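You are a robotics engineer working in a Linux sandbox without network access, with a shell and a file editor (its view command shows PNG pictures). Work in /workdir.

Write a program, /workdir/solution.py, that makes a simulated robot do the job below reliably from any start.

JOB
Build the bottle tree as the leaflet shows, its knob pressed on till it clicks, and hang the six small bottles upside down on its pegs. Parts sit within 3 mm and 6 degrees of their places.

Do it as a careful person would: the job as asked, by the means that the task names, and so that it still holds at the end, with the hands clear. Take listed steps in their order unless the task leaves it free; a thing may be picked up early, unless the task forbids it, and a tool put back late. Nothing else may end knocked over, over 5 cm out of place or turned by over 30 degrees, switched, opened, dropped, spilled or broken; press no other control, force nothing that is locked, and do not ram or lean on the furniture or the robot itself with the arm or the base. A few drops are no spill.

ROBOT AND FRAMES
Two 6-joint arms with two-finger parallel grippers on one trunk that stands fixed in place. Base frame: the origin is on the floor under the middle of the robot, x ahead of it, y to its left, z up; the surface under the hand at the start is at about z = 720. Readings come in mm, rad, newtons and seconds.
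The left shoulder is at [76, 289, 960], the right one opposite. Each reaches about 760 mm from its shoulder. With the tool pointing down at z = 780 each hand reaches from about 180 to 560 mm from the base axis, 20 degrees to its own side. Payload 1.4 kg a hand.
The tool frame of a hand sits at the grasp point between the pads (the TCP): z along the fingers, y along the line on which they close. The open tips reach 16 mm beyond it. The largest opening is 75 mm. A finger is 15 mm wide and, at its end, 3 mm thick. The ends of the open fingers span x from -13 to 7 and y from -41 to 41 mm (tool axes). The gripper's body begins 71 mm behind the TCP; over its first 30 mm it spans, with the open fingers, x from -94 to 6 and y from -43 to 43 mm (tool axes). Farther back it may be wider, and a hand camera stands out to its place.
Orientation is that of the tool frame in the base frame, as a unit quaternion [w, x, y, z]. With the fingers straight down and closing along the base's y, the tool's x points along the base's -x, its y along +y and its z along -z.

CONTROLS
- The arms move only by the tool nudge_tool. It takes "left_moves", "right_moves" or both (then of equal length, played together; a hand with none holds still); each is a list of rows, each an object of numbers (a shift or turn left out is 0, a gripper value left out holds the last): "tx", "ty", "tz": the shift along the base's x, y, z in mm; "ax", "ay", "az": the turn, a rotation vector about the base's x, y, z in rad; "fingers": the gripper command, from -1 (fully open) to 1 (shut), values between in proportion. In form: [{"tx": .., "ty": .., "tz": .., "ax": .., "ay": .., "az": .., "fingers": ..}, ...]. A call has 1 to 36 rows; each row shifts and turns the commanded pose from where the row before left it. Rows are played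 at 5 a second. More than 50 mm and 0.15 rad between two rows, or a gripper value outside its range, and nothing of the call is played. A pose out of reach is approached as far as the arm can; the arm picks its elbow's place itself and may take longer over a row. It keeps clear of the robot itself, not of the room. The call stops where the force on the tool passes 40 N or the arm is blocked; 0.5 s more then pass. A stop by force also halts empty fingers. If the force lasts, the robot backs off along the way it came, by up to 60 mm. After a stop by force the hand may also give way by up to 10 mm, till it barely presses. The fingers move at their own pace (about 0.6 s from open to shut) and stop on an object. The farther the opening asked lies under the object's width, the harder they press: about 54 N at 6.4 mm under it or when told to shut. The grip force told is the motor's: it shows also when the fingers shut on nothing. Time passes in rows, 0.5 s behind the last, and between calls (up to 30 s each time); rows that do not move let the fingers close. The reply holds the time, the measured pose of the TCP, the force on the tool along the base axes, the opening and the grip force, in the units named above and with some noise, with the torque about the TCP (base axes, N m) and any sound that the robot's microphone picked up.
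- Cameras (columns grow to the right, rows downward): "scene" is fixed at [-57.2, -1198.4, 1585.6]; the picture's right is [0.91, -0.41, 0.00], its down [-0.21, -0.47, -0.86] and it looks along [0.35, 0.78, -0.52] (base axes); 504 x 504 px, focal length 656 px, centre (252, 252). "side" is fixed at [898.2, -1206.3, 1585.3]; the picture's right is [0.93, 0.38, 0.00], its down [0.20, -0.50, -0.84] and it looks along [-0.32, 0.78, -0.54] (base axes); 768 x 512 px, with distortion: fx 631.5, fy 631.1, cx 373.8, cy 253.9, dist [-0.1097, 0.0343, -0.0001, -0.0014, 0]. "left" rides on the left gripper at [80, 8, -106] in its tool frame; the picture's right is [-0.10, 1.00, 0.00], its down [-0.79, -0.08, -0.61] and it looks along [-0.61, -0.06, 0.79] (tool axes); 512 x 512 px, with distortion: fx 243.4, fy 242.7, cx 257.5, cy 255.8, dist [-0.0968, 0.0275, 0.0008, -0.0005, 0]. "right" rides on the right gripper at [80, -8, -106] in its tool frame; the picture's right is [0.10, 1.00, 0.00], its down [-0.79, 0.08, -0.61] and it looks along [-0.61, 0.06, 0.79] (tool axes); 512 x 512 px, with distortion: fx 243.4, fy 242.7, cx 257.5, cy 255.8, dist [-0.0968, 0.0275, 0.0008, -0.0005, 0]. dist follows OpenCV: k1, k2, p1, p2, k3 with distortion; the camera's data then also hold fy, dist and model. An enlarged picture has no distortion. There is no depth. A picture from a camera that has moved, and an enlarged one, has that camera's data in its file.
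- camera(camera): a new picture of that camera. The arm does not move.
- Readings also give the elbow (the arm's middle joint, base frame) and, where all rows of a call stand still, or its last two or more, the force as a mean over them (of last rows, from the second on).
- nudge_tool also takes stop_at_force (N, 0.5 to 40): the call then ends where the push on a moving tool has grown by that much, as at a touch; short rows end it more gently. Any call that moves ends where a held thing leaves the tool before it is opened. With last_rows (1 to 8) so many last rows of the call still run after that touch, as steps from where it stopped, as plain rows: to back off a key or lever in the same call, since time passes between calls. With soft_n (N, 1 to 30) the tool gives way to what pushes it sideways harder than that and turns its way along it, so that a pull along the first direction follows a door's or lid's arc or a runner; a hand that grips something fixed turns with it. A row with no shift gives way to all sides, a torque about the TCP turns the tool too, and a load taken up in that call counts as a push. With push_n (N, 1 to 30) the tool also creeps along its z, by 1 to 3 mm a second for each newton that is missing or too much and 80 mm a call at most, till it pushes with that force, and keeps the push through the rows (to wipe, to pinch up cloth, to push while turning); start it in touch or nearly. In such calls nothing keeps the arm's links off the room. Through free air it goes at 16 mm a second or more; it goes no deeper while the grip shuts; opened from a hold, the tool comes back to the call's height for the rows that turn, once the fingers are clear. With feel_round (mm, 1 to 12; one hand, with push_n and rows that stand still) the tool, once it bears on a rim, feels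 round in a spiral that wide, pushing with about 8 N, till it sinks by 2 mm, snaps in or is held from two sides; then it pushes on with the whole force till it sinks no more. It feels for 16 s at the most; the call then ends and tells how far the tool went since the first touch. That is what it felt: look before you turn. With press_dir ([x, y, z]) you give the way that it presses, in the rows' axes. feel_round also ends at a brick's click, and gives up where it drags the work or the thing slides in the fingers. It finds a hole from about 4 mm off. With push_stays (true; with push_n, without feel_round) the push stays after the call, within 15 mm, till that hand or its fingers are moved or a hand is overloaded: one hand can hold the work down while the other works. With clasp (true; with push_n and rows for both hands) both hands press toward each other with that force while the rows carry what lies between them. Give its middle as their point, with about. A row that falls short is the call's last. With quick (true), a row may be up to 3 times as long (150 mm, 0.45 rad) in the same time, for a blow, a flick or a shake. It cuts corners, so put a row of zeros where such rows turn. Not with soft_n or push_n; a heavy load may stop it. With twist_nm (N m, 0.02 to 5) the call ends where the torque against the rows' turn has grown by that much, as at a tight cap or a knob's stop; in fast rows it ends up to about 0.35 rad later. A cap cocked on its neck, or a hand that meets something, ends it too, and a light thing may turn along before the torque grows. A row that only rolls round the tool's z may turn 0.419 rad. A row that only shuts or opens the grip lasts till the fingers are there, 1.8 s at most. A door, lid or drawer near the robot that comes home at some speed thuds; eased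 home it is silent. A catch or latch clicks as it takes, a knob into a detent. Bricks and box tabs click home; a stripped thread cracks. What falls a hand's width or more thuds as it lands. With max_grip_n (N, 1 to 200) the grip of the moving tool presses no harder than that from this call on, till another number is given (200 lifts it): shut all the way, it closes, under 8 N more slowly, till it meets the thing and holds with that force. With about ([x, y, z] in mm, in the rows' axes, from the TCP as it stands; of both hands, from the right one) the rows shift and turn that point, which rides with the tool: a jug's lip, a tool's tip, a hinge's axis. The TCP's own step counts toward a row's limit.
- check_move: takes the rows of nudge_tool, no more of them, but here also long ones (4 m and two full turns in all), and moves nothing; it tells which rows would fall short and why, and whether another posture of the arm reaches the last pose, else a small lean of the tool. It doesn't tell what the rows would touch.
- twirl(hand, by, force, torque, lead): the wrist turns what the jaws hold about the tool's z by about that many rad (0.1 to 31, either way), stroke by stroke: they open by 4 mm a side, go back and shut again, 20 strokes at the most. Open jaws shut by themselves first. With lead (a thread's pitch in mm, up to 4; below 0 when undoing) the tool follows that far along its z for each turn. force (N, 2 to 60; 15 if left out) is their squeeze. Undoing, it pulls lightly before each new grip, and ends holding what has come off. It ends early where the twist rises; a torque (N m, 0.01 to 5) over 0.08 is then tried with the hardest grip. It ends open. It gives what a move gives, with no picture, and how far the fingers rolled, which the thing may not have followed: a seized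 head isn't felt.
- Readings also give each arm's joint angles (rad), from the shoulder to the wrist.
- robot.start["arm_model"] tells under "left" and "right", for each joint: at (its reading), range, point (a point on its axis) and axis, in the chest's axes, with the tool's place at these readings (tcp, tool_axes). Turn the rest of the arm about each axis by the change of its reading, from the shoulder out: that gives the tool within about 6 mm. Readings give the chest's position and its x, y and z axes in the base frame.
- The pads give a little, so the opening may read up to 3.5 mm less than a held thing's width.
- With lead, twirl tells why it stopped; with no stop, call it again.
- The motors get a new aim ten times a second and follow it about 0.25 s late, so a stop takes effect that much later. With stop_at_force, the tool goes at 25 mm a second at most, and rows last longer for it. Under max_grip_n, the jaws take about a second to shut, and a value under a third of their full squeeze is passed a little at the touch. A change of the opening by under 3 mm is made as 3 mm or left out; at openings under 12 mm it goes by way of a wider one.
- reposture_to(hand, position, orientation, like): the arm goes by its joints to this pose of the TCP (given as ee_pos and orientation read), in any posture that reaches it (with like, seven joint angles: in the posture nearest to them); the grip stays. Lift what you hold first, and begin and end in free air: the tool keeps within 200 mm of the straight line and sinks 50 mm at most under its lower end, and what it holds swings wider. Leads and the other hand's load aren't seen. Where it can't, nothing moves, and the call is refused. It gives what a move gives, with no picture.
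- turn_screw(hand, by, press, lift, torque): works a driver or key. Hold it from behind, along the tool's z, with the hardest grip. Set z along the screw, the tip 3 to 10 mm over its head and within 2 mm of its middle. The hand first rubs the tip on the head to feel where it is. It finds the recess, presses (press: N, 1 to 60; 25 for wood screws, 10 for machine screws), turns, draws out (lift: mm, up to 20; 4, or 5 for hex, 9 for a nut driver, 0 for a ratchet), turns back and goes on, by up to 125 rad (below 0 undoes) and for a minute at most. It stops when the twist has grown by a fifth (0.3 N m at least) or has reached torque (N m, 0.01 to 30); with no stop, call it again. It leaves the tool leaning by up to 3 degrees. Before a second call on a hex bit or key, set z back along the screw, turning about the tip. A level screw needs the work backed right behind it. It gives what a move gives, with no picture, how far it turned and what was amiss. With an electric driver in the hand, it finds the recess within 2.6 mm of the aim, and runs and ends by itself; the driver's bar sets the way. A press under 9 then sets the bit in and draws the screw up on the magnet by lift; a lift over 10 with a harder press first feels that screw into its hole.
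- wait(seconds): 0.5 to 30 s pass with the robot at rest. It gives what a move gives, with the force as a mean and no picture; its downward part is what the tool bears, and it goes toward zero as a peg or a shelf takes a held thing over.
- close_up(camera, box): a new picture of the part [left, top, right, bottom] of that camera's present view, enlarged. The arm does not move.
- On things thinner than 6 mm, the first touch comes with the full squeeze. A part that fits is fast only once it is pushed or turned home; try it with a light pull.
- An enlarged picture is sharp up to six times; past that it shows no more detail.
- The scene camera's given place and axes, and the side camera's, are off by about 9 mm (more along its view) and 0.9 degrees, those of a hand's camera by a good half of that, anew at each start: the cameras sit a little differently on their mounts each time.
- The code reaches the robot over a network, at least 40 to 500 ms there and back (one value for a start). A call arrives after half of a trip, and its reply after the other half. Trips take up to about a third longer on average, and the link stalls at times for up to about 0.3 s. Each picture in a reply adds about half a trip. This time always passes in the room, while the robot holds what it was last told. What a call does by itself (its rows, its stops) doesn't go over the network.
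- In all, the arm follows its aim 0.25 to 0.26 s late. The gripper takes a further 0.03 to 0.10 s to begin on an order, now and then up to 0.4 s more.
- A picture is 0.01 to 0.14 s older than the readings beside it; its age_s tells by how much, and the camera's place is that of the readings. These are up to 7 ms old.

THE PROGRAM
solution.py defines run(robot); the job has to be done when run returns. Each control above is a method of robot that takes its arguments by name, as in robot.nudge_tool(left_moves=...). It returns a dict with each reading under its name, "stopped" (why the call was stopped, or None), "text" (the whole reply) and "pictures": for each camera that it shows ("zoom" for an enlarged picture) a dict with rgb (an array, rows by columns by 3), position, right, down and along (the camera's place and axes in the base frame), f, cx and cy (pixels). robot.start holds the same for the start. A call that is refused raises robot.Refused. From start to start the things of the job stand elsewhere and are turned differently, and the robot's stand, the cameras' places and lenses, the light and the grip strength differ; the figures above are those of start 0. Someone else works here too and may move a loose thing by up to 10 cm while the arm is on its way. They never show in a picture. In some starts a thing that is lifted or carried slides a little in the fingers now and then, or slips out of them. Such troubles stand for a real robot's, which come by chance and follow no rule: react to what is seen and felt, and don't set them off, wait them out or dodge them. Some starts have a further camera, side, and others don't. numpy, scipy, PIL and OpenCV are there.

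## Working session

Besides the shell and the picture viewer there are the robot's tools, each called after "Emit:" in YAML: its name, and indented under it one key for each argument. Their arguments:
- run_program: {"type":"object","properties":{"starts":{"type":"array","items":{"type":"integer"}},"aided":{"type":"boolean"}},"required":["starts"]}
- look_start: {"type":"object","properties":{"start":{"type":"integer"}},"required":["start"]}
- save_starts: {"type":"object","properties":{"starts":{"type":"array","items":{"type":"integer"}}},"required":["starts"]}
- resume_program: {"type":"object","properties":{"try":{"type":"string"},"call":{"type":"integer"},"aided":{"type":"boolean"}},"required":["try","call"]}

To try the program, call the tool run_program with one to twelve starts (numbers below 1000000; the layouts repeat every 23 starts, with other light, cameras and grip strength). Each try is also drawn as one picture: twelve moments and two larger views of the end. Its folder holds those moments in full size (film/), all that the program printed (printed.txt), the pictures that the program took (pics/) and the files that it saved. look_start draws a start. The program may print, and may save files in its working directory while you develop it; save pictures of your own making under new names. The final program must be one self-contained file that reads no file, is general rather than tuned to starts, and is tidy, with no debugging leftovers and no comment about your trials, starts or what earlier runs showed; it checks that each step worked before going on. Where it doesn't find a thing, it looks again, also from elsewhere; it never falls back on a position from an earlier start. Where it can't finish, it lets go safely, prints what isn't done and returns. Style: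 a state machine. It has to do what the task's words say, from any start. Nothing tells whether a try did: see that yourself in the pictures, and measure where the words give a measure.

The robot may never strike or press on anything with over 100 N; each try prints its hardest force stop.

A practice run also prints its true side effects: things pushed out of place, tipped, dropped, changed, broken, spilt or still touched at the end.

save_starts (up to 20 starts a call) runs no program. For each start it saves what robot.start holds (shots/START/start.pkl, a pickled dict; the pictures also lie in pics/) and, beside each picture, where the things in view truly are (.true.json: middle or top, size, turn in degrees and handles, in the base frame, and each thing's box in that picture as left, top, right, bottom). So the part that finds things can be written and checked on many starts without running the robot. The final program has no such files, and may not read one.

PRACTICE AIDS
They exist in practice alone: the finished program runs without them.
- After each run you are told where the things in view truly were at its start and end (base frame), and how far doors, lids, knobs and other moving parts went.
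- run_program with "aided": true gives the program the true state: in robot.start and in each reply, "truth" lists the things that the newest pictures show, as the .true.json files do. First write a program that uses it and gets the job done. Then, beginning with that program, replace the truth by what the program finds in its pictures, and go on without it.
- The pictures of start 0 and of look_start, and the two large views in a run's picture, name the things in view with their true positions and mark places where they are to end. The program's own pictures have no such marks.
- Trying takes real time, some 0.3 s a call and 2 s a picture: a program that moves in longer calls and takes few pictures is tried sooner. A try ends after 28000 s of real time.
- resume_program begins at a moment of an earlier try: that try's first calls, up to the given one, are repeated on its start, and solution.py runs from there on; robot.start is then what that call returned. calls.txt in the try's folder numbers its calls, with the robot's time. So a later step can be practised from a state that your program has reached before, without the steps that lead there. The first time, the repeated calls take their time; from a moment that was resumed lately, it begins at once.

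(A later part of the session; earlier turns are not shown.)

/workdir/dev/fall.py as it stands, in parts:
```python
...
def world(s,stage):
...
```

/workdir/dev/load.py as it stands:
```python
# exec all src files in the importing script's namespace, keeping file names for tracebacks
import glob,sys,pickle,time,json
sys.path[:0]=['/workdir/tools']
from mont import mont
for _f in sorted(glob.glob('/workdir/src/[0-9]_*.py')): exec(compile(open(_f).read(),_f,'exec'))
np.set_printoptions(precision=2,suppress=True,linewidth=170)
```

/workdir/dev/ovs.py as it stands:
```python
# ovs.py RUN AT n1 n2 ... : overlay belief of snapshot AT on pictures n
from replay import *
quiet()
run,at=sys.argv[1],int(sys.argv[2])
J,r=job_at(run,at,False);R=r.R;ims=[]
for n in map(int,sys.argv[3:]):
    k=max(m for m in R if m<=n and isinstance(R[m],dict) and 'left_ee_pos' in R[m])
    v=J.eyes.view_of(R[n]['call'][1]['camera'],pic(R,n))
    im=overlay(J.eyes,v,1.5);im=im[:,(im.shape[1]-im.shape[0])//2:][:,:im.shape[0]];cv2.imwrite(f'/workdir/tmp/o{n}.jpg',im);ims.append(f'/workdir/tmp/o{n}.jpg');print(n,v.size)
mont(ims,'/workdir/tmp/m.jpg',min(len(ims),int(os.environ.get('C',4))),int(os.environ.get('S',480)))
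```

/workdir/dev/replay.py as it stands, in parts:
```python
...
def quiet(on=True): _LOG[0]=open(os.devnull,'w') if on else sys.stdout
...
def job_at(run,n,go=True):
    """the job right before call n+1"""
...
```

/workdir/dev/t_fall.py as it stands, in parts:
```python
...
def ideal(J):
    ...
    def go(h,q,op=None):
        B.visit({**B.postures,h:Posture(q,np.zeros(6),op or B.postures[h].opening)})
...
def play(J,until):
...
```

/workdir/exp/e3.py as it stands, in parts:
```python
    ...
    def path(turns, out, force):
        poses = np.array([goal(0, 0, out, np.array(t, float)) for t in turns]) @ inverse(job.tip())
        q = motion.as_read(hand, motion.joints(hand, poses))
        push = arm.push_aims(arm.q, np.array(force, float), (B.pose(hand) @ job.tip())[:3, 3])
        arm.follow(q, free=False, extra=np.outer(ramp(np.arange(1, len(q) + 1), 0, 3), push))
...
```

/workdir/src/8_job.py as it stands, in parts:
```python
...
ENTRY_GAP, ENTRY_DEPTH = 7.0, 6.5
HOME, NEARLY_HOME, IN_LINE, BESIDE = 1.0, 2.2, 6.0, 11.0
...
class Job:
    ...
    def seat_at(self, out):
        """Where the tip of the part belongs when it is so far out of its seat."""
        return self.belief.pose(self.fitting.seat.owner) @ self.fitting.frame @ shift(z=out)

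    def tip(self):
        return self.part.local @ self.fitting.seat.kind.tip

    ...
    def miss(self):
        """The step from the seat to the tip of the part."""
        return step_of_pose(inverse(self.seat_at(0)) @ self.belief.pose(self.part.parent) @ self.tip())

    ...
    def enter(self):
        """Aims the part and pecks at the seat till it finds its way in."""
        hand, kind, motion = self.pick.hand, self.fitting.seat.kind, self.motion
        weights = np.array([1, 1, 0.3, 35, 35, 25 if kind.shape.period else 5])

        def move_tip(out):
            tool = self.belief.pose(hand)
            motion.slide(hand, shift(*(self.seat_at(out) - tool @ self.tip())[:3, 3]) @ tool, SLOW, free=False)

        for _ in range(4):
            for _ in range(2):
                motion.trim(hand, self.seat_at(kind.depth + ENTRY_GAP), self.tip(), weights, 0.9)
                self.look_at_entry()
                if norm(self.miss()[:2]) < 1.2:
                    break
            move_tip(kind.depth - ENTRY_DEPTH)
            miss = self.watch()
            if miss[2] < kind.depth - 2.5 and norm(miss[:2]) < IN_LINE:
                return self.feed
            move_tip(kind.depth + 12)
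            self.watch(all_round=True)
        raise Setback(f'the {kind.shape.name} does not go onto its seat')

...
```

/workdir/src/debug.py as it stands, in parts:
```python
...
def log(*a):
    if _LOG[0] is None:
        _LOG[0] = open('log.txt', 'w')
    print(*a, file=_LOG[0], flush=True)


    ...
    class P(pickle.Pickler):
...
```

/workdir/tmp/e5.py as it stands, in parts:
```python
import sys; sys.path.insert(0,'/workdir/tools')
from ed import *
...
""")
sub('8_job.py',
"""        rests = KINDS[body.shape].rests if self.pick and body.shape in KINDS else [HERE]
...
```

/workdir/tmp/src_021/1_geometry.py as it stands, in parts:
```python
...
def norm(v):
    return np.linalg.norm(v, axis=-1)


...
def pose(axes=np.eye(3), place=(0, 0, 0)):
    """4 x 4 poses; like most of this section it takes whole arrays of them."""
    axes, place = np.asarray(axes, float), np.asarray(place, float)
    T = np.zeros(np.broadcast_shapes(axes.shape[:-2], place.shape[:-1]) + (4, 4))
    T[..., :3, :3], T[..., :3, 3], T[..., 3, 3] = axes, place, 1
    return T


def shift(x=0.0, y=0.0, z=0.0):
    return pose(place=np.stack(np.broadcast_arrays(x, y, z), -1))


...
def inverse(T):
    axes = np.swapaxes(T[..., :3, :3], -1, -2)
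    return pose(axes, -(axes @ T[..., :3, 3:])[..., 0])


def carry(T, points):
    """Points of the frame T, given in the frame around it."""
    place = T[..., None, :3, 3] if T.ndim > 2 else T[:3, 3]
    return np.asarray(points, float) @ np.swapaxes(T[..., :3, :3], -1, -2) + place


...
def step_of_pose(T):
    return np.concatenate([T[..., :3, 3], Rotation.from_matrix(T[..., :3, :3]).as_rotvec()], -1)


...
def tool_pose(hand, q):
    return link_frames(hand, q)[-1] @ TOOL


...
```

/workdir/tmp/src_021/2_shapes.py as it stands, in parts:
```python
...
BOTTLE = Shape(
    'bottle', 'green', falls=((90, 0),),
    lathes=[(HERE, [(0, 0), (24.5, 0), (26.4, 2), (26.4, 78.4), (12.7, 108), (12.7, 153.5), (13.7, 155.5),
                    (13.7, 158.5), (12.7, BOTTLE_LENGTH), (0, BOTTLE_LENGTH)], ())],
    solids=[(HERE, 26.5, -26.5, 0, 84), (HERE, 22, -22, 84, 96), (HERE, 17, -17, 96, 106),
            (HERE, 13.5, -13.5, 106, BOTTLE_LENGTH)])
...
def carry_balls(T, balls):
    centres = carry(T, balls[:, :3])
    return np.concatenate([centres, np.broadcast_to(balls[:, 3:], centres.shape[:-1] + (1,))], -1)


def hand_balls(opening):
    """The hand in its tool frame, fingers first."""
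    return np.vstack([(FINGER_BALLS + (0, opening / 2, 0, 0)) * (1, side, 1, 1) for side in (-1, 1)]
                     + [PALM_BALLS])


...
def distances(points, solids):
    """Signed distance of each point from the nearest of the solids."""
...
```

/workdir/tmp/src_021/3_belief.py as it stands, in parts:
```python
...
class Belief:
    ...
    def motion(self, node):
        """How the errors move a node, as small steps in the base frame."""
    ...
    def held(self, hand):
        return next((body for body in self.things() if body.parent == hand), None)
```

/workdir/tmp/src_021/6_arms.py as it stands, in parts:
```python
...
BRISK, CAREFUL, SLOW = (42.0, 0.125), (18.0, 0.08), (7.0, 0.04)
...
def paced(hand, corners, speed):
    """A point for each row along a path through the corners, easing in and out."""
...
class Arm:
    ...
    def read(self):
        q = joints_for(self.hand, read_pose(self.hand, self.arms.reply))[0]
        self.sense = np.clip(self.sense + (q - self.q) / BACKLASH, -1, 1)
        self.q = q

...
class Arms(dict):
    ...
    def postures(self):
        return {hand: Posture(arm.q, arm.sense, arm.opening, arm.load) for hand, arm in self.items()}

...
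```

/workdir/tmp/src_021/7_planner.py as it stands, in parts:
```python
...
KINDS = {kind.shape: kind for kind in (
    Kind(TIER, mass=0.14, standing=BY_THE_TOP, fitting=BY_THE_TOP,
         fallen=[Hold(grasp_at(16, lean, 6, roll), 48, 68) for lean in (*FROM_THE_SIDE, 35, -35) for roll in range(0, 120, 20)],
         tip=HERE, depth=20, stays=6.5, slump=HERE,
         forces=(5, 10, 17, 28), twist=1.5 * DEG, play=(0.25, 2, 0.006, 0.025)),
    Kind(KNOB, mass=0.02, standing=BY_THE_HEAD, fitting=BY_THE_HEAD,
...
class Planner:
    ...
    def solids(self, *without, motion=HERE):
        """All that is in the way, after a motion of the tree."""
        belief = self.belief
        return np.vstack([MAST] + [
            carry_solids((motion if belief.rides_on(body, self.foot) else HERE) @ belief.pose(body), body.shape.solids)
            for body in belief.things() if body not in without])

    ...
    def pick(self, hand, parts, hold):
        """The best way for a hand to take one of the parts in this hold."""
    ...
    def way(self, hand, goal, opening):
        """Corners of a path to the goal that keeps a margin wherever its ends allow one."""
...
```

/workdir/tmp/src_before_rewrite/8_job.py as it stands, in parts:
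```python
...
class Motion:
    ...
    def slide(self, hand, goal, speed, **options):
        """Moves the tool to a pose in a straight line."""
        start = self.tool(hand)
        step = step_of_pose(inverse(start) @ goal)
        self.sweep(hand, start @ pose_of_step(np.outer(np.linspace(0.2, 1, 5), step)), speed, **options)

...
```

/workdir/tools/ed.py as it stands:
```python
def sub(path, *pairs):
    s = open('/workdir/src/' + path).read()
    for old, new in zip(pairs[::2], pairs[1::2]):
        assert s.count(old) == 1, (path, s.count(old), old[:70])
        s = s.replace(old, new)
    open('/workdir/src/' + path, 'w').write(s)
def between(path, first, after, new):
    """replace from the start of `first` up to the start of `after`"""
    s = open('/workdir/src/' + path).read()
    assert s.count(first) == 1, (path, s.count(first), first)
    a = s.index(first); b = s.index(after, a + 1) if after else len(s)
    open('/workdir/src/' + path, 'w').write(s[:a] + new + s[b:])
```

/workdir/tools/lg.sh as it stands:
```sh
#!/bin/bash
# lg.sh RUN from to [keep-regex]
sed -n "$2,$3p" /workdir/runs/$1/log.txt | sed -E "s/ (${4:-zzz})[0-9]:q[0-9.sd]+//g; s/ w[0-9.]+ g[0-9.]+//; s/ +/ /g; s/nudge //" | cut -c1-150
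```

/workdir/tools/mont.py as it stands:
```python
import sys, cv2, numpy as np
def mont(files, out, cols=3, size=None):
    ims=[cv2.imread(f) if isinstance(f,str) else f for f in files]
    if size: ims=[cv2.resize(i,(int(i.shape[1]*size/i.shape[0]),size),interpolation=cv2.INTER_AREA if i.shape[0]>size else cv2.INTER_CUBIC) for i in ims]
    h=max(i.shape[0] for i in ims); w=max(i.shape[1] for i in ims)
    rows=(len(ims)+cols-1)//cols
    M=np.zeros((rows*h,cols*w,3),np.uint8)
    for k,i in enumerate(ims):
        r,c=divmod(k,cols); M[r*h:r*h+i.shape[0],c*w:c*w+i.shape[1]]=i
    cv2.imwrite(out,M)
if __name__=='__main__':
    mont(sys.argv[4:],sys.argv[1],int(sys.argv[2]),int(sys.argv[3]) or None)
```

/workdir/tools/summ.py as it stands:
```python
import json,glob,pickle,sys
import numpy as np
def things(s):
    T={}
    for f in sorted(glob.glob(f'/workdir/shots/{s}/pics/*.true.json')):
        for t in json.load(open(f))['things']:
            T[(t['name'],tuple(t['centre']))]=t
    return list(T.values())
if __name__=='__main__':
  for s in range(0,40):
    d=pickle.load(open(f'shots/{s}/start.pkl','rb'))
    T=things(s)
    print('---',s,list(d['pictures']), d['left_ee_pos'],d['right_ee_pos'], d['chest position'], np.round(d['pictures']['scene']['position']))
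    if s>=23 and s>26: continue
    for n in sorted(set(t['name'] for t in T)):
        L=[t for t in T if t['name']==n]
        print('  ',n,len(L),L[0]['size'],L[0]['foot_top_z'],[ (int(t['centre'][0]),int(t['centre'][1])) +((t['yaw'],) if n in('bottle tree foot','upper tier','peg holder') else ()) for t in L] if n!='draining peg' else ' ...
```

```bash
cd /workdir; cat > tools/pecks.py <<'EOF'
import sys,re,glob,numpy as np
np.set_printoptions(precision=1,suppress=True)
tot={}
for f in sorted(sum((glob.glob(f'/workdir/runs/{p}*/log.txt') for p in sys.argv[1:]),[])):
    L=open(f).read().split('\n');i=0;what=''
    for i,l in enumerate(L):
        if l.startswith('== approach'): what=' '.join(l.split()[-2:])
        if l.startswith('== enter'):
            j=i+1
            while not L[j].startswith('=='): j+=1
            seq=[];pre=None;st=0
            for m in L[i+1:j]:
                if m.startswith('  trim'): st=1
                elif m.startswith('  miss'):
                    v=np.array(re.findall(r'-?\d+\.?\d*',m)[:3],float)
                    if st==1: pre=v
                    elif st==2: seq.append([pre,v,v]);st=3
                    elif st==3: seq[-1][2]=v
                elif 'nudge' in m: st=2 if st==1 else 0
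            k=what.split()[-1][:3];tot.setdefault(k,[]).append(len(seq))
            if len(seq)>1: print(f.split('/')[-2],l.split()[2],what,' | '.join(f'{a[:2]}>{b}>{c[:2]}' for a,b,c in seq).replace('  ',' '))
for k,v in tot.items(): print(k,np.bincount(v))
EOF
python tools/pecks.py 019 021
```

```text
021_start138 @30 left tier0 [-0.5 0.1]>[ 0.2 -1.2 18. ]>[-0.2 0. ] | [-0.1 0.1]>[-0.3 -0.2 17.3]>[-0.7 1. ] | [-0.5 -0.6]>[ 1.3 -0.3 17.9]>[-0.4 0.4] | [-0.4 -0.5]>[-0.1 0.7 12.3]>[-0.8 1.7]
021_start143 @45 left tier0 [-0.8 0.3]>[-3.1 0.7 18.7]>[-2.3 0.8] | [-0.4 0. ]>[ 0.  1.8 16.9]>[-0.2 0.5]
021_start146 @34 left tier0 [ 0.8 -0.6]>[-3.7 -1.3 20. ]>[-3.3 -1.3] | [ 1.1 -0. ]>[ 0.  0.3 16.8]>[1.3 0.9]
021_start146 @85 left knob0 [ 0.1 -0.6]>[ 0.5 -1.  9.1]>[ 0.6 -1.5] | [ 0.1 -0.6]>[-0.1 -0.5 4.1]>[ 0.5 -0.4]
021_start148 @325 right peg4 [0.3 0.5]>[ 1.2 0.5 24. ]>[-2.  2.6] | [0.5 0.3]>[ 0.1 -0.1 23.3]>[-0.6 -0.4]
021_start150 @694 right bott4 [-0.7 0.2]>[ 4.3 3.1 89. ]>[3.8 3.5] | [-0.4 0.9]>[ 3.  2.4 87.4]>[1.8 3. ] | [ 0.9 -0.8]>[ 5.8 1.3 87.4]>[5.2 2.5] | [0.2 0. ]>[ 4.9 2.4 87.5]>[4.1 3.2]
021_start150 @748 right bott4 [ 0.9 -0.2]>[ 3.5 1.6 87.8]>[2.7 2.2] | [-0.3 0.8]>[ 4.  1.9 87.6]>[3.4 2.3] | [-0.  0.3]>[ 3.6 2.6 88.1]>[3. 3.4] | [-0.4 0.5]>[ 5.3 2.6 88. ]>[4.5 3.2]
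021_start150 @803 right bott4 [-0.1 -0.1]>[ 3.9 1.2 87.5]>[3. 1.6] | [-0.9 0.1]>[ 4.1 1.6 87.3]>[4.5 2.4] | [-0.2 -0.1]>[ 4.5 3. 87.4]>[4.5 3.5] | [ 0.2 -0.3]>[ 3.8 2.2 87.5]>[3. 2.4]
021_start150 @860 right bott4 [ 0.4 -0.6]>[ 2.4 1.9 87.9]>[2.2 2.3] | [-0.3 0.1]>[ 3.1 1.7 87.3]>[3.3 2. ] | [0.3 0.1]>[ 3.2 1.6 87.3]>[3.4 2.3] | [-0.5 0.2]>[ 3.2 2. 87.9]>[2.9 1.9]
tie [0 8 2 0 1]
kno [ 0 10  1]
peg [ 0 63  1]
bot [ 0 52  0  0  4]
```

```bash
cd /workdir; python - <<'EOF'
import sys; sys.path.insert(0,'/workdir/tools')
from ed import *
sub('8_job.py', '''        """Aims the part and pecks at the seat till it finds its way in."""''',
'''        """Aims the part and pecks at the seat till it finds its way in; a drift that repeats is allowed for."""''',
'''        def move_tip(out):
            tool = self.belief.pose(hand)
            motion.slide(hand, shift(*(self.seat_at(out) - tool @ self.tip())[:3, 3]) @ tool, SLOW, free=False)

        for _ in range(4):
''','''        def move_tip(out, aside=(0, 0)):
            tool, goal = self.belief.pose(hand), self.seat_at(out) @ shift(*aside)
            motion.slide(hand, shift(*(goal - tool @ self.tip())[:3, 3]) @ tool, SLOW, free=False)

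        drifts = [np.zeros(2)]
        for peck in range(5):
''','''            move_tip(kind.depth - ENTRY_DEPTH)
''','''            aside = -np.median(drifts, 0).clip(-IN_LINE, IN_LINE) * (peck > 1)
            move_tip(kind.depth - ENTRY_DEPTH, aside)
''','''            move_tip(kind.depth + 12)
''','''            drifts.append(miss[:2] - aside)
            move_tip(kind.depth + 12)
''')
EOF
grep -nE "^==|!!|\*\*" runs/021_start148/log.txt | tail -32 | cut -c1-100
```

```text
481:  !! SETBACK the fingers do not get round the peg
482:== recover @287 t403 cpu61 
486:== choose @290 t407 cpu61 
488:== fetch @291 t407 cpu65 left peg4
495:  !! SETBACK the fingers do not get round the peg
496:== recover @296 t418 cpu65 
500:== choose @299 t422 cpu65 
502:== fetch @300 t422 cpu69 left peg4
512:== choose @308 t437 cpu69 
513:== hand_over @308 t437 cpu69 
524:== choose @317 t455 cpu70 
525:== approach @317 t455 cpu70 right peg4
535:== enter @325 t467 cpu71 
562:== feed @341 t484 cpu73 
563:== press @341 t484 cpu73 
594:== release @356 t517 cpu75 
598:== check @359 t522 cpu75 
603:== choose @362 t522 cpu75 
605:  !! SETBACK neither hand can take the peg
606:== recover @363 t522 cpu77 
607:== choose @363 t522 cpu77 
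609:  !! SETBACK neither hand can take the peg
610:== recover @364 t522 cpu79 
611:== choose @364 t522 cpu79 
613:  !! SETBACK neither hand can take the peg
614:== recover @365 t522 cpu81 
615:== choose @365 t522 cpu81 
617:  !! SETBACK neither hand can take the peg
618:== recover @366 t522 cpu84 
619:== choose @366 t522 cpu84 
621:  !! SETBACK neither hand can take the peg
622:== give_up @367 t522 cpu86 
```

```bash
cd /workdir; tools/lg.sh 021_start148 440 512 'bott|knob|hold|tier|foot'; cd dev; cat crop.py; export OMP_NUM_THREADS=1 OPENBLAS_NUM_THREADS=1; C=3 S=560 python ovs.py 021_start148 291 279 281 283 293 295 302
```

```text
 #265 t370 l2 p[472. 222.4 828.4] F[-3.9 -0.2 2.3]
 trim [-1.5 2.1 -1.4 -0.6 -0.7 -0.1] -> [-1.2 0.5 -1. -0.1 -0.6 0.1]
 #266 t371 l1 p[471.8 221.9 828.4] F[-3.7 -0.3 1.3]
 #267 t374 l7 p[472.1 221.8 886.4] F[ 0.3 -0.5 -3.9]
== choose @267 t374 cpu49 
== approach @267 t374 cpu49 left peg4
 #268 t378 l16 p[ 386.8 -110. 1107.2] F[-4.7 7.5 -6.2]
 #269 t380 l1 p[ 387.3 -110.3 1107.6] F[-4.8 7.7 -6.2]
 ** DROPPED peg4 14 23
 !! SETBACK the left arm stopped: drop
== recover @269 t380 cpu49 
 #270 t380 repos l0 p[ 387.2 -110.4 1108.5] F[-1.8 2.6 -3.2]
 miss [121.5 6.9 97.3 6.9 4.7 9.8] sd [1.6 1.7 1.2]
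== choose @270 t380 cpu49 
 #271 look scene f461 peg0:q0.98 peg1:q0.88 peg2:q1.00 peg5:q0.98
== survey @271 t380 cpu50 
 confirm foot0 True
 confirm hold0 True
 confirm bott0 True
 confirm bott1 True
 confirm bott2 True
 confirm bott3 True
 confirm bott4 True
 confirm bott5 True
 confirm peg0 True
 #276 look left f243 peg3:q1.00
 #277 look right f243 peg1:q0.98 peg3:q0.67s10 peg5:q0.77
 #281 look scene f2732 peg4:q1.00
 #281 look left f903 peg4:q1.00
 #281 look right f995 peg4:q0.99
 #281 look side f2439 peg4:q0.96
 find peg4 True [ 373.7 -125.6 733.7] yaw 57 up -0.00
== choose @281 t380 cpu57 
 #282 look scene f461 peg0:q0.98 peg1:q0.86 peg2:q1.00 peg4:q1.00 peg5:q0.98
== fetch @282 t380 cpu60 left peg4
 #283 t398 l12 p[ 345.3 -142.6 801.2] F[-4. 7.6 0.9]
 #284 look left f243 peg1:q0.93d4 peg2:q0.80d4 peg4:q0.98
 #285 t401 l6 p[ 369.4 -154. 757.8] F[-5.9 7.5 2.1]
 #286 look left f932 peg4:q1.00s11
 trim [-1.6 -1. 1.1 0.4 -0.3 0.2] -> [-1.6 -1. 1.1 0.4 -0.3 0.2]
 #287 t403 l6 p[ 378.7 -159.4 751.6] F[-6.6 9.4 3.2]
 !! SETBACK the fingers do not get round the peg
== recover @287 t403 cpu61 
 #288 t404 l2 p[ 378.5 -160.4 753. ] F[ 0.4 -0.7 1.7]
 #289 t405 l1 p[ 378.5 -160.4 753. ] F[-0.2 -1.3 1.2]
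 #290 t407 l7 p[ 342.5 -145.5 805.6] F[ 4.4 -7.2 -1.7]
== choose @290 t407 cpu61 
 #291 look scene f461 peg0:q1.00 peg1:q0.98d2 peg2:q0.97d2 peg3:q0.99d2 peg4:q0.95 peg5:q0.94d2
== fetch @291 t407 cpu65 left peg4
 #292 t413 l4 p[ 342.5 -145. 803.5] F[ 4.3 -9.6 -1.7]
 #293 look left f243 peg1:q0.90 peg2:q0.75 peg4:q0.98
 #294 t415 l6 p[ 368.7 -151.8 758.7] F[-4.5 8. 1.5]
 #295 look left f937 peg4:q1.00
 trim [-0.6 -0.1 0.1 0.5 0. 0.2] -> [-0.6 -0.1 0.1 0.5 0. 0.2]
 #296 t418 l6 p[ 377.4 -158.8 751.8] F[-7.2 10. 5.2]
 !! SETBACK the fingers do not get round the peg
== recover @296 t418 cpu65 
 #297 t419 l2 p[ 377.3 -160.2 753.1] F[-0.9 0. -0.1]
 #298 t420 l1 p[ 377.2 -160.3 753.1] F[-0.6 0.2 -0.2]
 #299 t422 l7 p[ 342.2 -146.1 805.6] F[ 4.3 -8.2 -2.4]
== choose @299 t422 cpu65 
 #300 look scene f461 peg0:q1.00 peg1:q0.92 peg2:q1.00 peg3:q1.00 peg4:q0.95 peg5:q0.98
== fetch @300 t422 cpu69 left peg4
 #301 t427 l5 p[ 335.4 -132.7 800.7] F[ 4.6 -7.7 -1.7]
 #302 look left f243 peg1:q0.92d3 peg4:q1.00
 #303 t430 l6 p[ 366.3 -150.2 758.3] F[-5.9 7.3 1.7]
 #304 look left f1057 peg4:q0.99
 #305 t432 l2 p[ 366.3 -148.3 758.4] F[-2.5 6.7 1.1]
 trim [-1.7 -1.2 1.6 0.2 -0.2 0.2] -> [-0.5 -0.7 0.9 0.1 0.2 0.3]
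 #306 t433 l6 p[ 374.7 -157.5 751.9] F[-5.9 7.2 5.8]
 #307 t434 l1 p[ 377.5 -159.4 752.1] F[-3.9 3.5 2.2]
 #308 t437 l7 p[ 338.1 -143. 809. ] F[ 4.1 -6.3 -2. ]
== choose @308 t437 cpu69 
# crop.py RUN SNAP x y z half n... : crops around a world point
from replay import *
quiet()
def views_at(J,R,ns):
    out=[]
    for n in range(1,max(ns)+1):
        if n in R and isinstance(R[n],dict) and 'left_ee_pos' in R[n] and n>J.arms.robot.n: J.arms.reply=R[n];[a.read() for a in J.arms.values()];J.arms.report()
        if n in ns: out.append(J.eyes.view_of(R[n]['call'][1]['camera'],pic(R,n)))
    return out
def crops(J,views,p,half,bodies=None,cols=5,size=300):
    fs=[]
    for k,v in enumerate(views):
        J.belief.visit(v.postures);s=carry(inverse(J.belief.pose(J.eyes.cameras[v.camera])),p)
        if not v.shows(s): continue
        h=half*v.focal[0]/s[2];z=size/2/h
        im=overlay(J.eyes,v,z,bodies) if bodies else cv2.resize(v.rgb[...,::-1],None,fx=z,fy=z,interpolation=cv2.INTER_CUBIC)
        cv2.imwrite(f:=f'/workdir/tmp/c{k}.png',cv2.getRectSubPix(im,(size,size),tuple(float(x) for x in (v.pixels(s)+.5)*z)));fs.append(f)
    mont(fs,'/workdir/tmp/m.jpg',min(cols,len(fs)),size)
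if __name__=='__main__':
    run,at=sys.argv[1],int(sys.argv[2]);J,r=job_at(run,at,False)
    ns=[n for n in map(int,sys.argv[7:]) if r.R[n]['pictures']]
    crops(J,views_at(J,r.R,ns),np.array(sys.argv[3:6],float),float(sys.argv[6]));print(ns)
279 [512 512]
281 [768 512]Traceback (most recent call last):
  File "/workdir/dev/ovs.py", line 8, in <module>
    v=J.eyes.view_of(R[n]['call'][1]['camera'],pic(R,n))
                     ~~~~~~~~~~~~~~~^^^^^^^^^^
KeyError: 'camera'
```

```bash
cd /workdir/dev; export OMP_NUM_THREADS=1 OPENBLAS_NUM_THREADS=1; python ../tools/mont.py ../tmp/m.jpg 3 520 ../runs/021_start148/ov/{281,284,286}.jpg; cat > t1.py <<'EOF'
from replay import *
quiet()
for n in (287,296,308):
    J,r=job_at('021_start148',n,False);B=J.belief;h=J.pick.hand
    T=B.pose(h);G=B.pose(J.part)@J.pick.grasp
    print(n,'tool',T[:3,3],'goal',G[:3,3],'miss in tool',step_of_pose(inverse(G)@T)*[1,1,1,57,57,57],'z',100*G[:3,2],'y',100*G[:3,1],J.pick.hold.opening, 'foot',B.pose(J.foot)[:3,3],norm((G-B.pose(J.foot))[:2,3]))
    b=carry_balls(T,hand_balls(J.pick.hold.opening));d=distances(b[:,:3],J.planner.solids(J.part))-b[:,3];k=np.argsort(d)[:3];print(d[k],hand_balls(J.pick.hold.opening)[k].tolist())
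EOF
python t1.py; sed -n 80,175p ../src/1_geometry.py
```

```text
287 tool [ 381.1 -141.   747.4] goal [ 380.6 -135.2  740.1] miss in tool [-7.4 -1.8 -5.4  0.3 -1.1  0.2] z [ 47.3 -12.  -87.3] y [67.  69.2 26.8] 31 foot [441.2 -97.7 721. ] 71.22421135516765
[-0.3  4.8  8.2] [[-84.0, 27.5, -57.0, 12.0], [4.0, -16.8, 14.5, 1.7], [-4.0, -16.8, 14.5, 1.7]]
296 tool [ 380.5 -140.2  747.9] goal [ 380.7 -134.7  740.6] miss in tool [-6.8 -2.  -5.8  0.3 -1.   0.4] z [ 47.3 -12.1 -87.3] y [67.1 69.2 26.8] 31 foot [442.8 -98.2 721.1] 72.05564674160227
[2.1 5.1 8.5] [[-84.0, 27.5, -57.0, 12.0], [4.0, -16.8, 14.5, 1.7], [-4.0, -16.8, 14.5, 1.7]]
308 tool [ 343.7 -123.8  802.9] goal [ 339.8 -117.5  795.9] miss in tool [-9.9 -0.  -2.3  0.2 -1.3 -0.1] z [ 53.2 -21.7 -81.8] y [67.  69.9 25. ] 25.5 foot [441.9 -97.7 721.1] 103.97761926770808
[18.3 19.2 24.4] [[-63.0, 24.75, -57.0, 12.0], [-84.0, 24.75, -57.0, 12.0], [-54.0, 21.75, -43.0, 9.0]]
    return np.concatenate([T[..., :3, 3], Rotation.from_matrix(T[..., :3, :3]).as_rotvec()], -1)


def adjoint(T):
    """Takes a small step in the frame T to the same motion in the frame around it."""
    axes = T[:3, :3]
    return np.block([[axes, np.cross(T[:3, 3], axes.T).T], [np.zeros((3, 3)), axes]])


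def angle_between(a, b):
    return np.arccos(np.clip((unit(a) * unit(b)).sum(-1), -1, 1))


def yaw_of(T):
    return np.arctan2(T[..., 1, 0], T[..., 0, 0])


def spread(*sigmas):
    """Covariance of independent errors."""
    return np.diag(np.square(np.hstack(sigmas).astype(float)))


FLIP = spin(0, np.pi)

# ----------------------------------------------------------------------------------- kinematics

SIDE = {'left': 1.0, 'right': -1.0}
OTHER = {'left': 'right', 'right': 'left'}
SHOULDER = {hand: np.array([60.0, 300.0 * side, 960.0]) for hand, side in SIDE.items()}
SHOULDER_LINK, UPPER_ARM, WRIST_LINK = 20.0, 264.0, 74.0
FOREARM = np.array([245.0, 0.0, 60.0])
WRIST_TO_TCP = np.array([44.0, 0.0, 166.3])
TOOL = spin(1, np.pi / 2) @ shift(*WRIST_TO_TCP)
JOINT_AXES = (2, 1, 1, 1, 2, 0)
JOINT_LOW = np.array([-2.58, -1.535, -1.2, -1.535, -1.535, -2.059])
JOINT_HIGH = np.array([2.58, 2.059, 1.483, 1.535, 1.535, 2.059])
LINK_MASSES = ((0.0, (0, 0, 0)), (1.2, (0, 0, 132)), (1.0, (130, 0, 55)), (0.45, (60, 0, 50)),
               (0.35, (20, 0, 0)), (0.75, (81, 0, -9)))


def link_frames(hand, q):
    """The frames behind each of the six joints."""
    q = np.asarray(q, float)
    places = (SHOULDER[hand], (SHOULDER_LINK, 0, 0), (0, 0, UPPER_ARM), FOREARM,
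              (WRIST_LINK, 0, 0), (0, 0, 0))
    frames = [np.eye(4)]
    for joint, (axis, place) in enumerate(zip(JOINT_AXES, places)):
        link = spin(axis, q[..., joint])
        link[..., :3, 3] = place
        frames.append(frames[-1] @ link)
    return frames[1:]


def tool_pose(hand, q):
    return link_frames(hand, q)[-1] @ TOOL


def joints_for(hand, T):
    """Joint angles for tool poses, and the room they leave (below zero: out of reach)."""
    wrist = T[..., :3, 3] - T[..., :3, :3] @ WRIST_TO_TCP - SHOULDER[hand]
    base = np.arctan2(wrist[..., 1], wrist[..., 0])
    M = spin(2, -base)[..., :3, :3] @ T[..., :3, :3] @ TOOL[:3, :3].T
    pitch = np.arctan2(-M[..., 2, 0], M[..., 0, 0])
    out = norm(wrist[..., :2]) - SHOULDER_LINK - WRIST_LINK * np.cos(pitch)
    high = wrist[..., 2] + WRIST_LINK * np.sin(pitch)
    fore = norm(FOREARM)
    stretch = (out ** 2 + high ** 2 - UPPER_ARM ** 2 - fore ** 2) / (2 * UPPER_ARM * fore)
    bend = np.arccos(np.clip(stretch, -1, 1))
    lift = np.arctan2(out, high) - np.arctan2(fore * np.sin(bend), UPPER_ARM + fore * np.cos(bend))
    elbow = bend - np.arctan2(FOREARM[0], FOREARM[2])
    q = np.stack([base, lift, elbow, pitch - lift - elbow, np.arcsin(np.clip(M[..., 1, 0], -1, 1)),
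                  np.arctan2(-M[..., 1, 2], M[..., 1, 1])], -1)
    return q, np.minimum(np.minimum(q - JOINT_LOW, JOINT_HIGH - q).min(-1), bend - 0.25)


def joint_steps(hand, q):
    """Columns: the motion that each joint gives the tool, as a small step in the base frame."""
    frames = link_frames(hand, q)
    axes = np.array([frame[:3, axis] for frame, axis in zip(frames, JOINT_AXES)])
    return np.vstack([np.cross([frame[:3, 3] for frame in frames], axes).T, axes.T])


def gravity_torques(hand, q, load):
    """N m at the joints, with a load in kg between the fingers."""
    frames, steps = link_frames(hand, q), joint_steps(hand, q)
    weights = [(link, mass, carry(frames[link], middle))
               for link, (mass, middle) in enumerate(LINK_MASSES)]
    weights.append((5, load, (frames[5] @ TOOL)[:3, 3]))
    return sum(-0.00981 * mass * (np.r_[UP, np.cross(place, UP)] @ steps) * (np.arange(6) <= link)
               for link, mass, place in weights)


def read_pose(hand, reply):
    w, x, y, z = reply[hand + '_orientation']
    return pose(Rotation.from_quat([x, y, z, w]).as_matrix(), reply[hand + '_ee_pos'])
```

View /workdir/tmp/m.jpg

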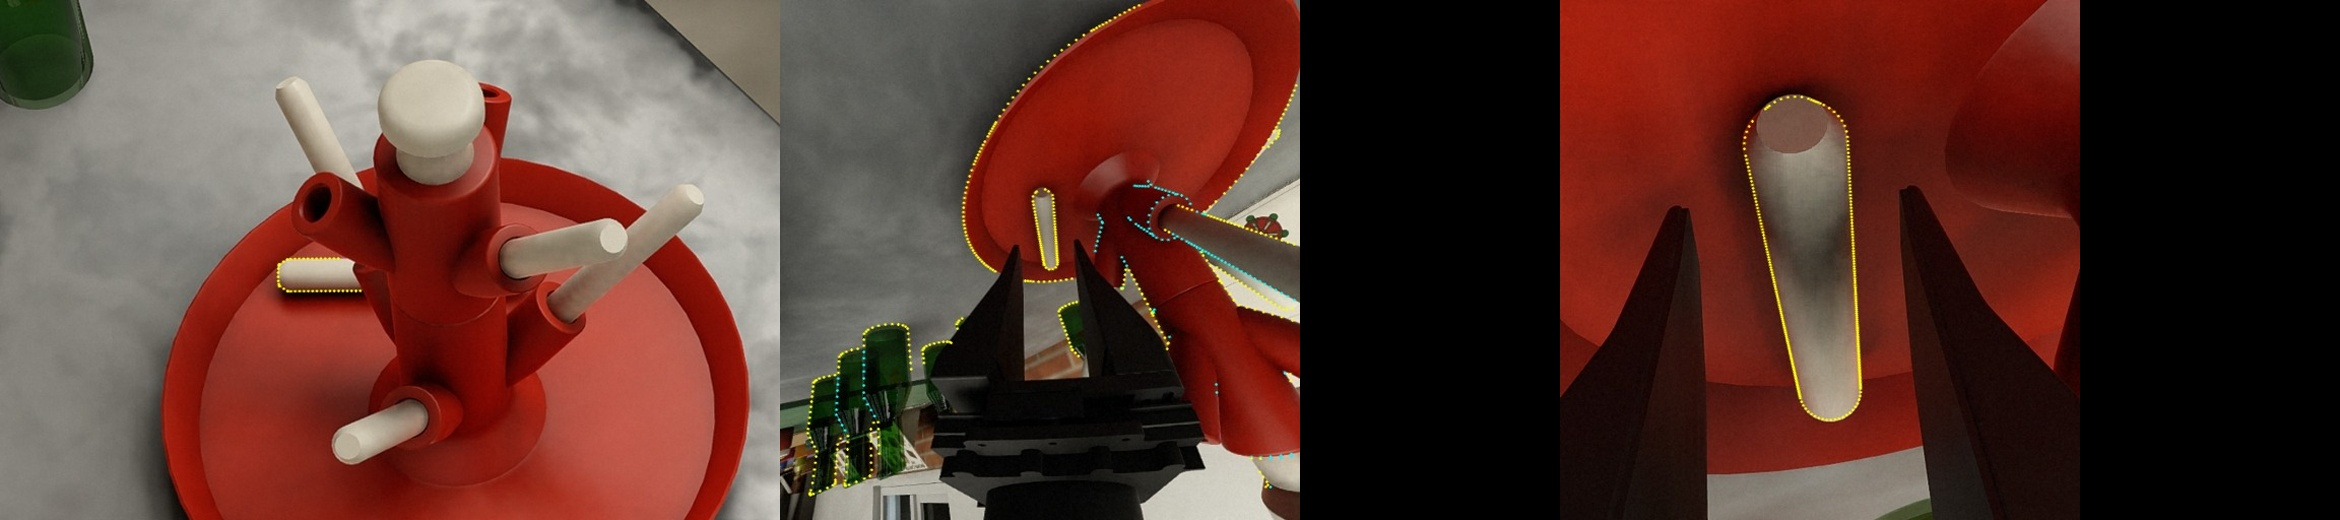

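```bash
cd /workdir; for r in 138 142 143 145 146 150; do grep -n -B3 -A0 "DROPPED bott" runs/021_start$r/log.txt | grep -E "nudge|DROP" | sed -E 's/ F\[[^]]*\]//; s/ +/ /g' | awk -v r=$r '/DROP/{print r, p2, $0} {p2=p1; p1=$0}' | cut -c1-170;  grep -E "find bott" runs/021_start$r/log.txt | tail -n +7; done
```

```text
138 1038- #690 t1049 nudge l13 p[ 385. -212.1 1163.5] w68.2 g0.0 heard: crash 1040: ** DROPPED bott3 11 28
  find bott3 False [-22.1  -0.  -23. ] yaw 143 up 0.71
  find bott3 False [-22.1  -0.  -23. ] yaw 143 up 0.71
  find bott3 False [-22.1  -0.  -23. ] yaw 143 up 0.71
  find bott3 False [-22.1  -0.  -23. ] yaw 143 up 0.71
  find bott3 False [-22.1  -0.  -23. ] yaw 143 up 0.71
  find bott3 False [-22.1  -0.  -23. ] yaw 143 up 0.71
  find bott3 False [-22.1  -0.  -23. ] yaw 143 up 0.71
  find bott3 False [-22.1  -0.  -23. ] yaw 143 up 0.71
  find bott3 False [-22.1  -0.  -23. ] yaw 143 up 0.71
  find bott3 False [-22.1  -0.  -23. ] yaw 143 up 0.71
  find bott3 False [-22.1  -0.  -23. ] yaw 143 up 0.71
  find bott3 False [-22.1  -0.  -23. ] yaw 143 up 0.71
  find bott3 False [-22.1  -0.  -23. ] yaw 143 up 0.71
  find bott3 False [-22.1  -0.  -23. ] yaw 143 up 0.71
142 731- #459 t726 nudge r6 p[ 693.9 -175. 985.6] w40.9 g0.0 733: ** DROPPED bott1 4 17
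142 1014- #645 t1040 nudge l7 p[ 497.8 140.8 1120. ] w68.2 g0.0 heard: thud 1016: ** DROPPED bott5 5 16
  find bott1 True [ 708.5 -163.3  719.8] yaw 0 up 1.00
  find bott5 True [603.5 131.2 746.1] yaw -106 up -0.00
143 807- #508 t687 nudge r17 p[ 461.7 -61.1 1148.5] w40.6 g0.0 809: ** DROPPED bott1 15 25
  find bott1 False [92.1 -0.1 94.4] yaw -179 up -0.71
  find bott1 False [92.1 -0.1 94.4] yaw -179 up -0.71
  find bott1 False [92.1 -0.1 94.4] yaw -179 up -0.71
  find bott1 False [92.1 -0.1 94.4] yaw -179 up -0.71
  find bott1 False [92.1 -0.1 94.4] yaw -179 up -0.71
  find bott1 False [92.1 -0.1 94.4] yaw -179 up -0.71
  find bott1 False [92.1 -0.1 94.4] yaw -179 up -0.71
  find bott1 False [92.1 -0.1 94.4] yaw -179 up -0.71
  find bott1 False [92.1 -0.1 94.4] yaw -179 up -0.71
  find bott1 False [92.1 -0.1 94.4] yaw -179 up -0.71
  find bott1 False [92.1 -0.1 94.4] yaw -179 up -0.71
  find bott1 True [408.6 -35.  772.4] yaw 29 up -0.19
145 598- #364 t488 nudge r16 p[ 578.8 -247.7 1157.9] w40.8 g0.2 heard: crash 600: ** DROPPED bott0 14 22
  find bott0 False [116.7   0.1  67.1] yaw -117 up -0.50
  find bott0 False [116.7   0.1  67.1] yaw -117 up -0.50
  find bott0 False [116.7   0.1  67.1] yaw -117 up -0.50
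  find bott0 False [116.7   0.1  67.1] yaw -117 up -0.50
  find bott0 False [116.7   0.1  67.1] yaw -117 up -0.50
  find bott0 False [116.7   0.1  67.1] yaw -117 up -0.50
  find bott0 False [116.7   0.1  67.1] yaw -117 up -0.50
  find bott0 True [585.1 299.4 749.7] yaw -111 up 0.45
  find bott0 False [585.1 299.4 749.7] yaw -111 up 0.45
  find bott0 False [585.1 299.4 749.7] yaw -111 up 0.45
  find bott0 False [585.1 299.4 749.7] yaw -111 up 0.45
  find bott0 False [585.1 299.4 749.7] yaw -111 up 0.45
  find bott0 False [585.1 299.4 749.7] yaw -111 up 0.45
  find bott0 False [585.1 299.4 749.7] yaw -111 up 0.45
  find bott0 False [585.1 299.4 749.7] yaw -111 up 0.45
146 1032- #671 t916 nudge l4 p[ 396.8 48.2 1110.3] w67.0 g0.1 heard: thud 1034: ** DROPPED bott4 2 34
146 1136- #773 t1036 nudge r9 p[ 591.5 -395.4 1030.1] w41.0 g0.0 heard: thud 1138: ** DROPPED bott5 7 31
  find bott4 False [-22.6   0.  -23.8] yaw -91 up 0.73
  find bott4 True [724.4 100.8 744.8] yaw -49 up 0.01
  find bott5 True [ 594.7 -429.4  720. ] yaw 0 up 1.00
150 796- #499 t830 nudge l14 p[ 517.9 165.6 1051.1] w67.9 g0.2 heard: thud, thud 798: ** DROPPED bott3 12 20
150 1012- #652 t1094 nudge l13 p[ 576.8 152. 1096.4] w66.8 g0.1 heard: thud 1014: ** DROPPED bott4 11 19
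  find bott3 True [685.7 -18.3 745.5] yaw 170 up 0.01
  find bott4 True [643.3  86.6 740. ] yaw 142 up 0.05
```

```bash
cd /workdir/dev; export OMP_NUM_THREADS=1 OPENBLAS_NUM_THREADS=1; cat > t1.py <<'EOF'
from replay import *
quiet()
for s,n in ((138,691),(145,365),(143,509),(142,646),(146,672),(150,653),(150,500),(146,774),(142,460)):
    J,r=job_at(f'021_start{s}',n,False);B=J.belief;T=B.pose(J.part)
    print(s,n,J.debug_state,'ends',carry(T,[(0,0,0),(0,0,160)])[:,2]-720,'low %.0f'%(carry(T,BOTTLE.corners)[:,2].min()-720),'com',carry(T,[0,0,62])-[0,0,720],r.R[n-1].get('heard'))
EOF
python t1.py; grep -h -o "heard.*" ../runs/020_*/log.txt | sort | uniq -c; cat t_all.py
```

```text
138 691 recover ends [467.2 326.9] low 321 com [ 398.6 -217.8  412.8] crash
145 365 recover ends [364.6 438.1] low 342 com [ 553.2 -182.4  393.1] crash
143 509 recover ends [377.9 438.9] low 354 com [490.6  -4.6 401.5] None
142 646 recover ends [397.  360.6] low 348 com [490.7 117.2 382.9] thud
146 672 recover ends [358.9 409.6] low 334 com [386.2  26.6 378.5] thud
150 653 recover ends [379.2 313. ] low 301 com [563.  137.5 353.6] thud
150 500 recover ends [339.  260.2] low 249 com [505.5 151.7 308.5] thud, thud
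146 774 recover ends [188.6 327. ] low 176 com [ 622.1 -365.4  242.2] thud
142 460 recover ends [141.  281.8] low 129 com [ 681.  -133.3  195.6] None
     13 heard: thud
      2 heard: thud, thud
      1 heard: thud, thud, thud
from t_fall import *
for s in map(int,sys.argv[1:]):
    J,_=world(s,0);J.gathered=0;ideal(J);t0=time.time();o=play(J,lambda:False)
    print(s,o.replace('fetc:','').replace(' appr','.').replace(' hand','>').replace('turn','T'),J.rows,'%.0fs'%(time.time()-t0),flush=True)
```

```bash
cd /workdir/dev; cat t_fall.py; cat t_plan.py | head -40
```

```text
# dry run of the real states with ideal motion
from fall import *
def ideal(J):
    B,P=J.belief,J.planner;J.rows=0
    def go(h,q,op=None):
        B.visit({**B.postures,h:Posture(q,np.zeros(6),op or B.postures[h].opening)})
    def travel(h,q,op=None): J.rows+=len(paced(h,P.way(h,q,op or B.postures[h].opening),BRISK));go(h,q,op)
    J.motion.travel=travel
    J.motion.slide=lambda h,T,*a,**k:go(h,Motion.joints(h,T))
    J.motion.sweep=lambda h,T,*a,**k:go(h,Motion.joints(h,T)[-1])
    def take(p):
        G=B.pose(p.part)@p.grasp;travel(p.hand,Motion.joints(p.hand,G@shift(z=-70)),p.hold.opening);J.ways_out[p.hand]=B.pose(p.hand),p.hold.opening;go(p.hand,Motion.joints(p.hand,G),p.hold.width)
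    J.take=take;J.expect=lambda *a:None
    for h,a in J.arms.items(): a.relax=lambda:None;a.set_fingers=lambda o,h=h:go(h,B.joints[h],o)
    def approach():
        h=J.pick.hand;J.motion.park(OTHER[h]);travel(h,Motion.joints(h,J.tool_at(J.fitting.seat.kind.depth+30)));J.motion.slide(h,J.tool_at(0));J.release()
        J.setbacks,J.turns,J.unchecked=[],0,False;return J.choose
    J.approach=approach
def play(J,until):
    st,o=J.choose,''
    try:
        while not until() and len(o)<600:
            n=st.__name__
            if n in('give_up','inspect'): return o+n
            try: st=st()
            except Setback as e:
                o+='!'+str(e)[:22]+' ';st=J.choose
                if o.count('!')>3: raise
                continue
            if n!='choose':
                k=KINDS[J.part.shape];o+=n[:4]+(':'+J.pick.hand[0]+(str(k.fallen.index(J.pick.hold)) if J.pick.hold in k.fallen else 'M'*J.pick.hold.tight) if n=='fetch' else '')+' '
    except Setback as e: o+='!!'+str(e)
    return o
if __name__=='__main__':
    import collections;C=collections.Counter()
    for i,(s,stage,T) in enumerate(pickle.load(open(f'/workdir/tmp/falls{sys.argv[1]}.pkl','rb'))):
        if sys.argv[2:] and str(i) not in sys.argv[2:]: continue
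        J,part=world(s,stage);J.belief.put(part,None,T,np.eye(6));ideal(J);t0=time.time()
        old=J.planner.picks;J.planner.picks=lambda g:old([[part]])
        o=play(J,lambda:isinstance(part.parent,Body));ok=isinstance(part.parent,Body);C[part.shape.name,ok]+=1
        m=carry(T,part.shape.middle*UP)
        if not ok or o.count('put_')>1 or time.time()-t0>25: print(i,s,part.shape.name,m.round(),'r%.0f h%.0f up%.2f'%(norm((m-J.foot.local[:3,3])[:2]),distances(m[None],carry_solids(J.holder.local,HOLDER.solids))[0],T[2,2]),o[:90],'%.0fs'%(time.time()-t0),flush=True)
    print(sorted(C.items()))
from load import *
from summ import things
def layout(s):
    T=things(s);g=lambda n:[t for t in T if t['name']==n];P=lambda t,y=0:shift(*t['centre'][:2],720)@spin(2,(t['yaw']+y)*DEG)
    t=g('upper tier')[0]
    return dict(foot=P(g('bottle tree foot')[0],30),holder=P(g('peg holder')[0]),bottles=[P(t) for t in g('small sauce bottle')],tier=P(t,-30),knob=P(g('top knob')[0]))
class Rb:
    start=pickle.load(open('/workdir/shots/0/start.pkl','rb'))
def test(s,stop=None):
    J=Job(Rb);B=J.belief;P=J.planner;L=layout(s);Z=np.eye(6)*1e-6;t0=time.time();J.sought=[]
    for n in('foot','holder','tier','knob'): B.put(getattr(J,n),None,L[n],Z)
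    for b,T in zip(J.bottles,L['bottles']): B.put(b,None,T,Z)
    for b,T in zip(J.pegs,HOLES): B.put(b,J.holder,T,Z)
    J.eyes.look=lambda *a:None
    def go(h,q,op=OPEN,plan=True):
        if plan:
            try: n=len(paced(h,P.way(h,q,op),BRISK))
            except Setback: print('[noway]',h,B.pose(h)[:3,3],tool_pose(h,q)[:3,3],[b.shape.name for b in B.things() if b.parent==h]);n=0
            rows.append(n)
        B.visit({**B.postures,h:Posture(q,np.zeros(6),op)})
    at=lambda h,T,op,plan=False:go(h,joints_for(h,T)[0],op,plan)
    rows=[]
    for h in SIDE: go(h,P.rest(h),plan=False)
    def park(h):
        if abs(B.joints[h]-P.rest(h)).max()>.1: go(h,P.rest(h))
    out=f"{s} foot {L['foot'][:2,3]} "
    try:
      for _ in range(90):
        st=J.choose()
        if st==J.gather: st=st()
        pk,f=J.pick,J.fitting;h=pk.hand;part=pk.part
        if st==J.inspect: break
        if st==J.turn:
            J.turns+=1
            if part.parent in SIDE: park(h);out+='*'
            pk,a=P.turning(J.tier,f.turn);h=pk.hand;park(OTHER[h]);at(h,B.pose(J.tier)@pk.grasp@shift(z=-70),64,True)
            J.foot.local=a[-1]@J.foot.local;at(h,B.pose(J.tier)@pk.grasp@shift(z=-70),64);out+=f'({h[0]}{yaw_of(a[-1])/DEG:.0f} x{J.foot.local[0,3]:.0f})'
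        elif st==J.fetch:
            park(OTHER[h]);G=B.pose(part)@pk.grasp
            at(h,G@shift(z=-70),pk.hold.opening,True);at(h,G,pk.hold.width);B.attach(part,h);at(h,shift(z=LIFT)@G,pk.hold.width)
```

```bash
cd /workdir/dev; export OMP_NUM_THREADS=1 OPENBLAS_NUM_THREADS=1; python - <<'EOF'
s=open('t_fall.py').read()
s=s.replace("""    def travel(h,q,op=None): J.rows+=len(paced(h,P.way(h,q,op or B.postures[h].opening),BRISK));go(h,q,op)
""","""    J.heights=[]
    def travel(h,q,op=None):
        path=paced(h,P.way(h,q,op or B.postures[h].opening),BRISK);J.rows+=len(path);go(h,q,op);b=B.held(h)
        if b and b.shape is BOTTLE: J.heights.append((J.pick.hold in KINDS[BOTTLE].fitting,(tool_pose(h,path)@b.local@[0,0,62,1])[:,2]-720))
""")
open('t_fall.py','w').write(s)
open('t_all.py','w').write('''from t_fall import *
for s in map(int,sys.argv[1:]):
    J,_=world(s,0);J.gathered=0;ideal(J);t0=time.time();o=play(J,lambda:False)
    H=np.concatenate([h for _,h in J.heights])
    print(s,o.replace('fetc:','').replace(' appr','.').replace(' hand','>').replace('turn','T').replace(' ',''),J.rows,'%.0fs'%(time.time()-t0),len(H),(H>340).sum(),(H>375).sum(),
          ' '.join('%s%.0f/%.0f'%('mb'[f],h.max()/10,h[-1]/10) for f,h in J.heights) if os.environ.get('V') else '',flush=True)
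''')
EOF
(V=1 python t_all.py 0 1 4 5 > ../tmp/o1.txt &); V=1 python t_all.py 7 8 12 14; sleep 10; cat ../tmp/o1.txt
```

```text
Traceback (most recent call last):
  File "/workdir/dev/t_all.py", line 6, in <module>
    ' '.join('%s%.0f/%.0f'%('mb'[f],h.max()/10,h[-1]/10) for f,h in J.heights) if os.environ.get('V') else '',flush=True)
                                                                                  ^^
NameError: name 'os' is not defined. Did you mean: 's'? Or did you forget to import 'os'?
Traceback (most recent call last):
  File "/workdir/dev/t_all.py", line 6, in <module>
    ' '.join('%s%.0f/%.0f'%('mb'[f],h.max()/10,h[-1]/10) for f,h in J.heights) if os.environ.get('V') else '',flush=True)
                                                                                  ^^
NameError: name 'os' is not defined. Did you mean: 's'? Or did you forget to import 'os'?
```

```bash
cd /workdir/dev; export OMP_NUM_THREADS=1 OPENBLAS_NUM_THREADS=1; sed -i '1a import os' t_all.py; cat > par.sh <<'EOF'
#!/bin/bash
# par.sh script "args1" "args2"
export OMP_NUM_THREADS=1 OPENBLAS_NUM_THREADS=1
cd /workdir/dev
python $1 $2 > ../tmp/o1.txt 2>&1 &
python $1 $3 > ../tmp/o2.txt 2>&1
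wait; cat ../tmp/o1.txt ../tmp/o2.txt
EOF
chmod +x par.sh; V=1 ./par.sh t_all.py "0 1 4 5" "7 8 12 14"
```

```text
0 l.l.r.l.l.r.r.Tr.r>.Tr>.l>.r>.Tr>.Tr>.inspect 921 18s 242 110 67 m39/39 b43/24 m50/32 b31/24 m39/26 b45/24 m35/35 b39/34 m40/40 b58/34 m43/39 b39/34
1 l.l.l.r.Tl.l.l.Tl.l>.r>.Tr>.r>.Tr>.Tr>.inspect 945 19s 267 83 39 m26/26 b37/24 m42/16 b28/24 m27/18 b24/24 m40/34 b40/34 m43/29 b39/34 m41/31 b40/34
4 l.l.l.r.r.r.r.Tl.r>.r>.Tr>.r>.Tr>.Tr>.inspect 922 15s 253 95 44 m40/37 b39/24 m35/30 b40/24 m34/34 b45/24 m37/37 b39/34 m37/27 b34/34 m46/36 b40/34
5 gathlput_l.l.l.l.r.l.l.Tl.r>.r>.Tr>.r>.r>.Tr>.inspect 954 13s 248 82 28 m27/12 m38/38 b38/24 m38/34 b33/24 m36/32 b36/24 m35/35 b44/34 m29/29 b37/34 m52/34 b38/34
7 l.l.r.l.l.r.r.Tl.r>.l>.Tr>.r>.Tr>.Tr>.inspect 924 18s 254 107 31 m39/34 b38/24 m42/32 b37/24 m31/24 b24/24 m39/34 b40/34 m34/29 b37/34 m46/36 b35/34
8 l.lput_r.r.l.l.l.r.Tl.r>.Tr>.Tr>.r>.Tr>.Tr>.inspect 1065 29s 316 55 13 m38/16 b26/24 m33/21 b42/24 m36/24 b29/24 m39/35 b36/34 m41/18 b34/34 m36/26 b34/34
12 l.l.r.l.l.l.r.Tl.r>.Tr>.Tl>.r>.Tr>.Tr>.inspect 997 21s 280 107 43 m41/30 b33/24 m34/23 b39/24 m35/26 b35/24 m38/32 b37/34 m52/33 b34/34 m49/31 b42/34
14 l.l.r.l.r.l.l.Tl.r>.l>.Tr>.r>.l>.Tr>.inspect 835 12s 203 100 60 m32/32 b36/24 m43/38 b42/24 m43/33 b32/24 m36/36 b40/34 m43/34 b40/34 m38/38 b43/34
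```

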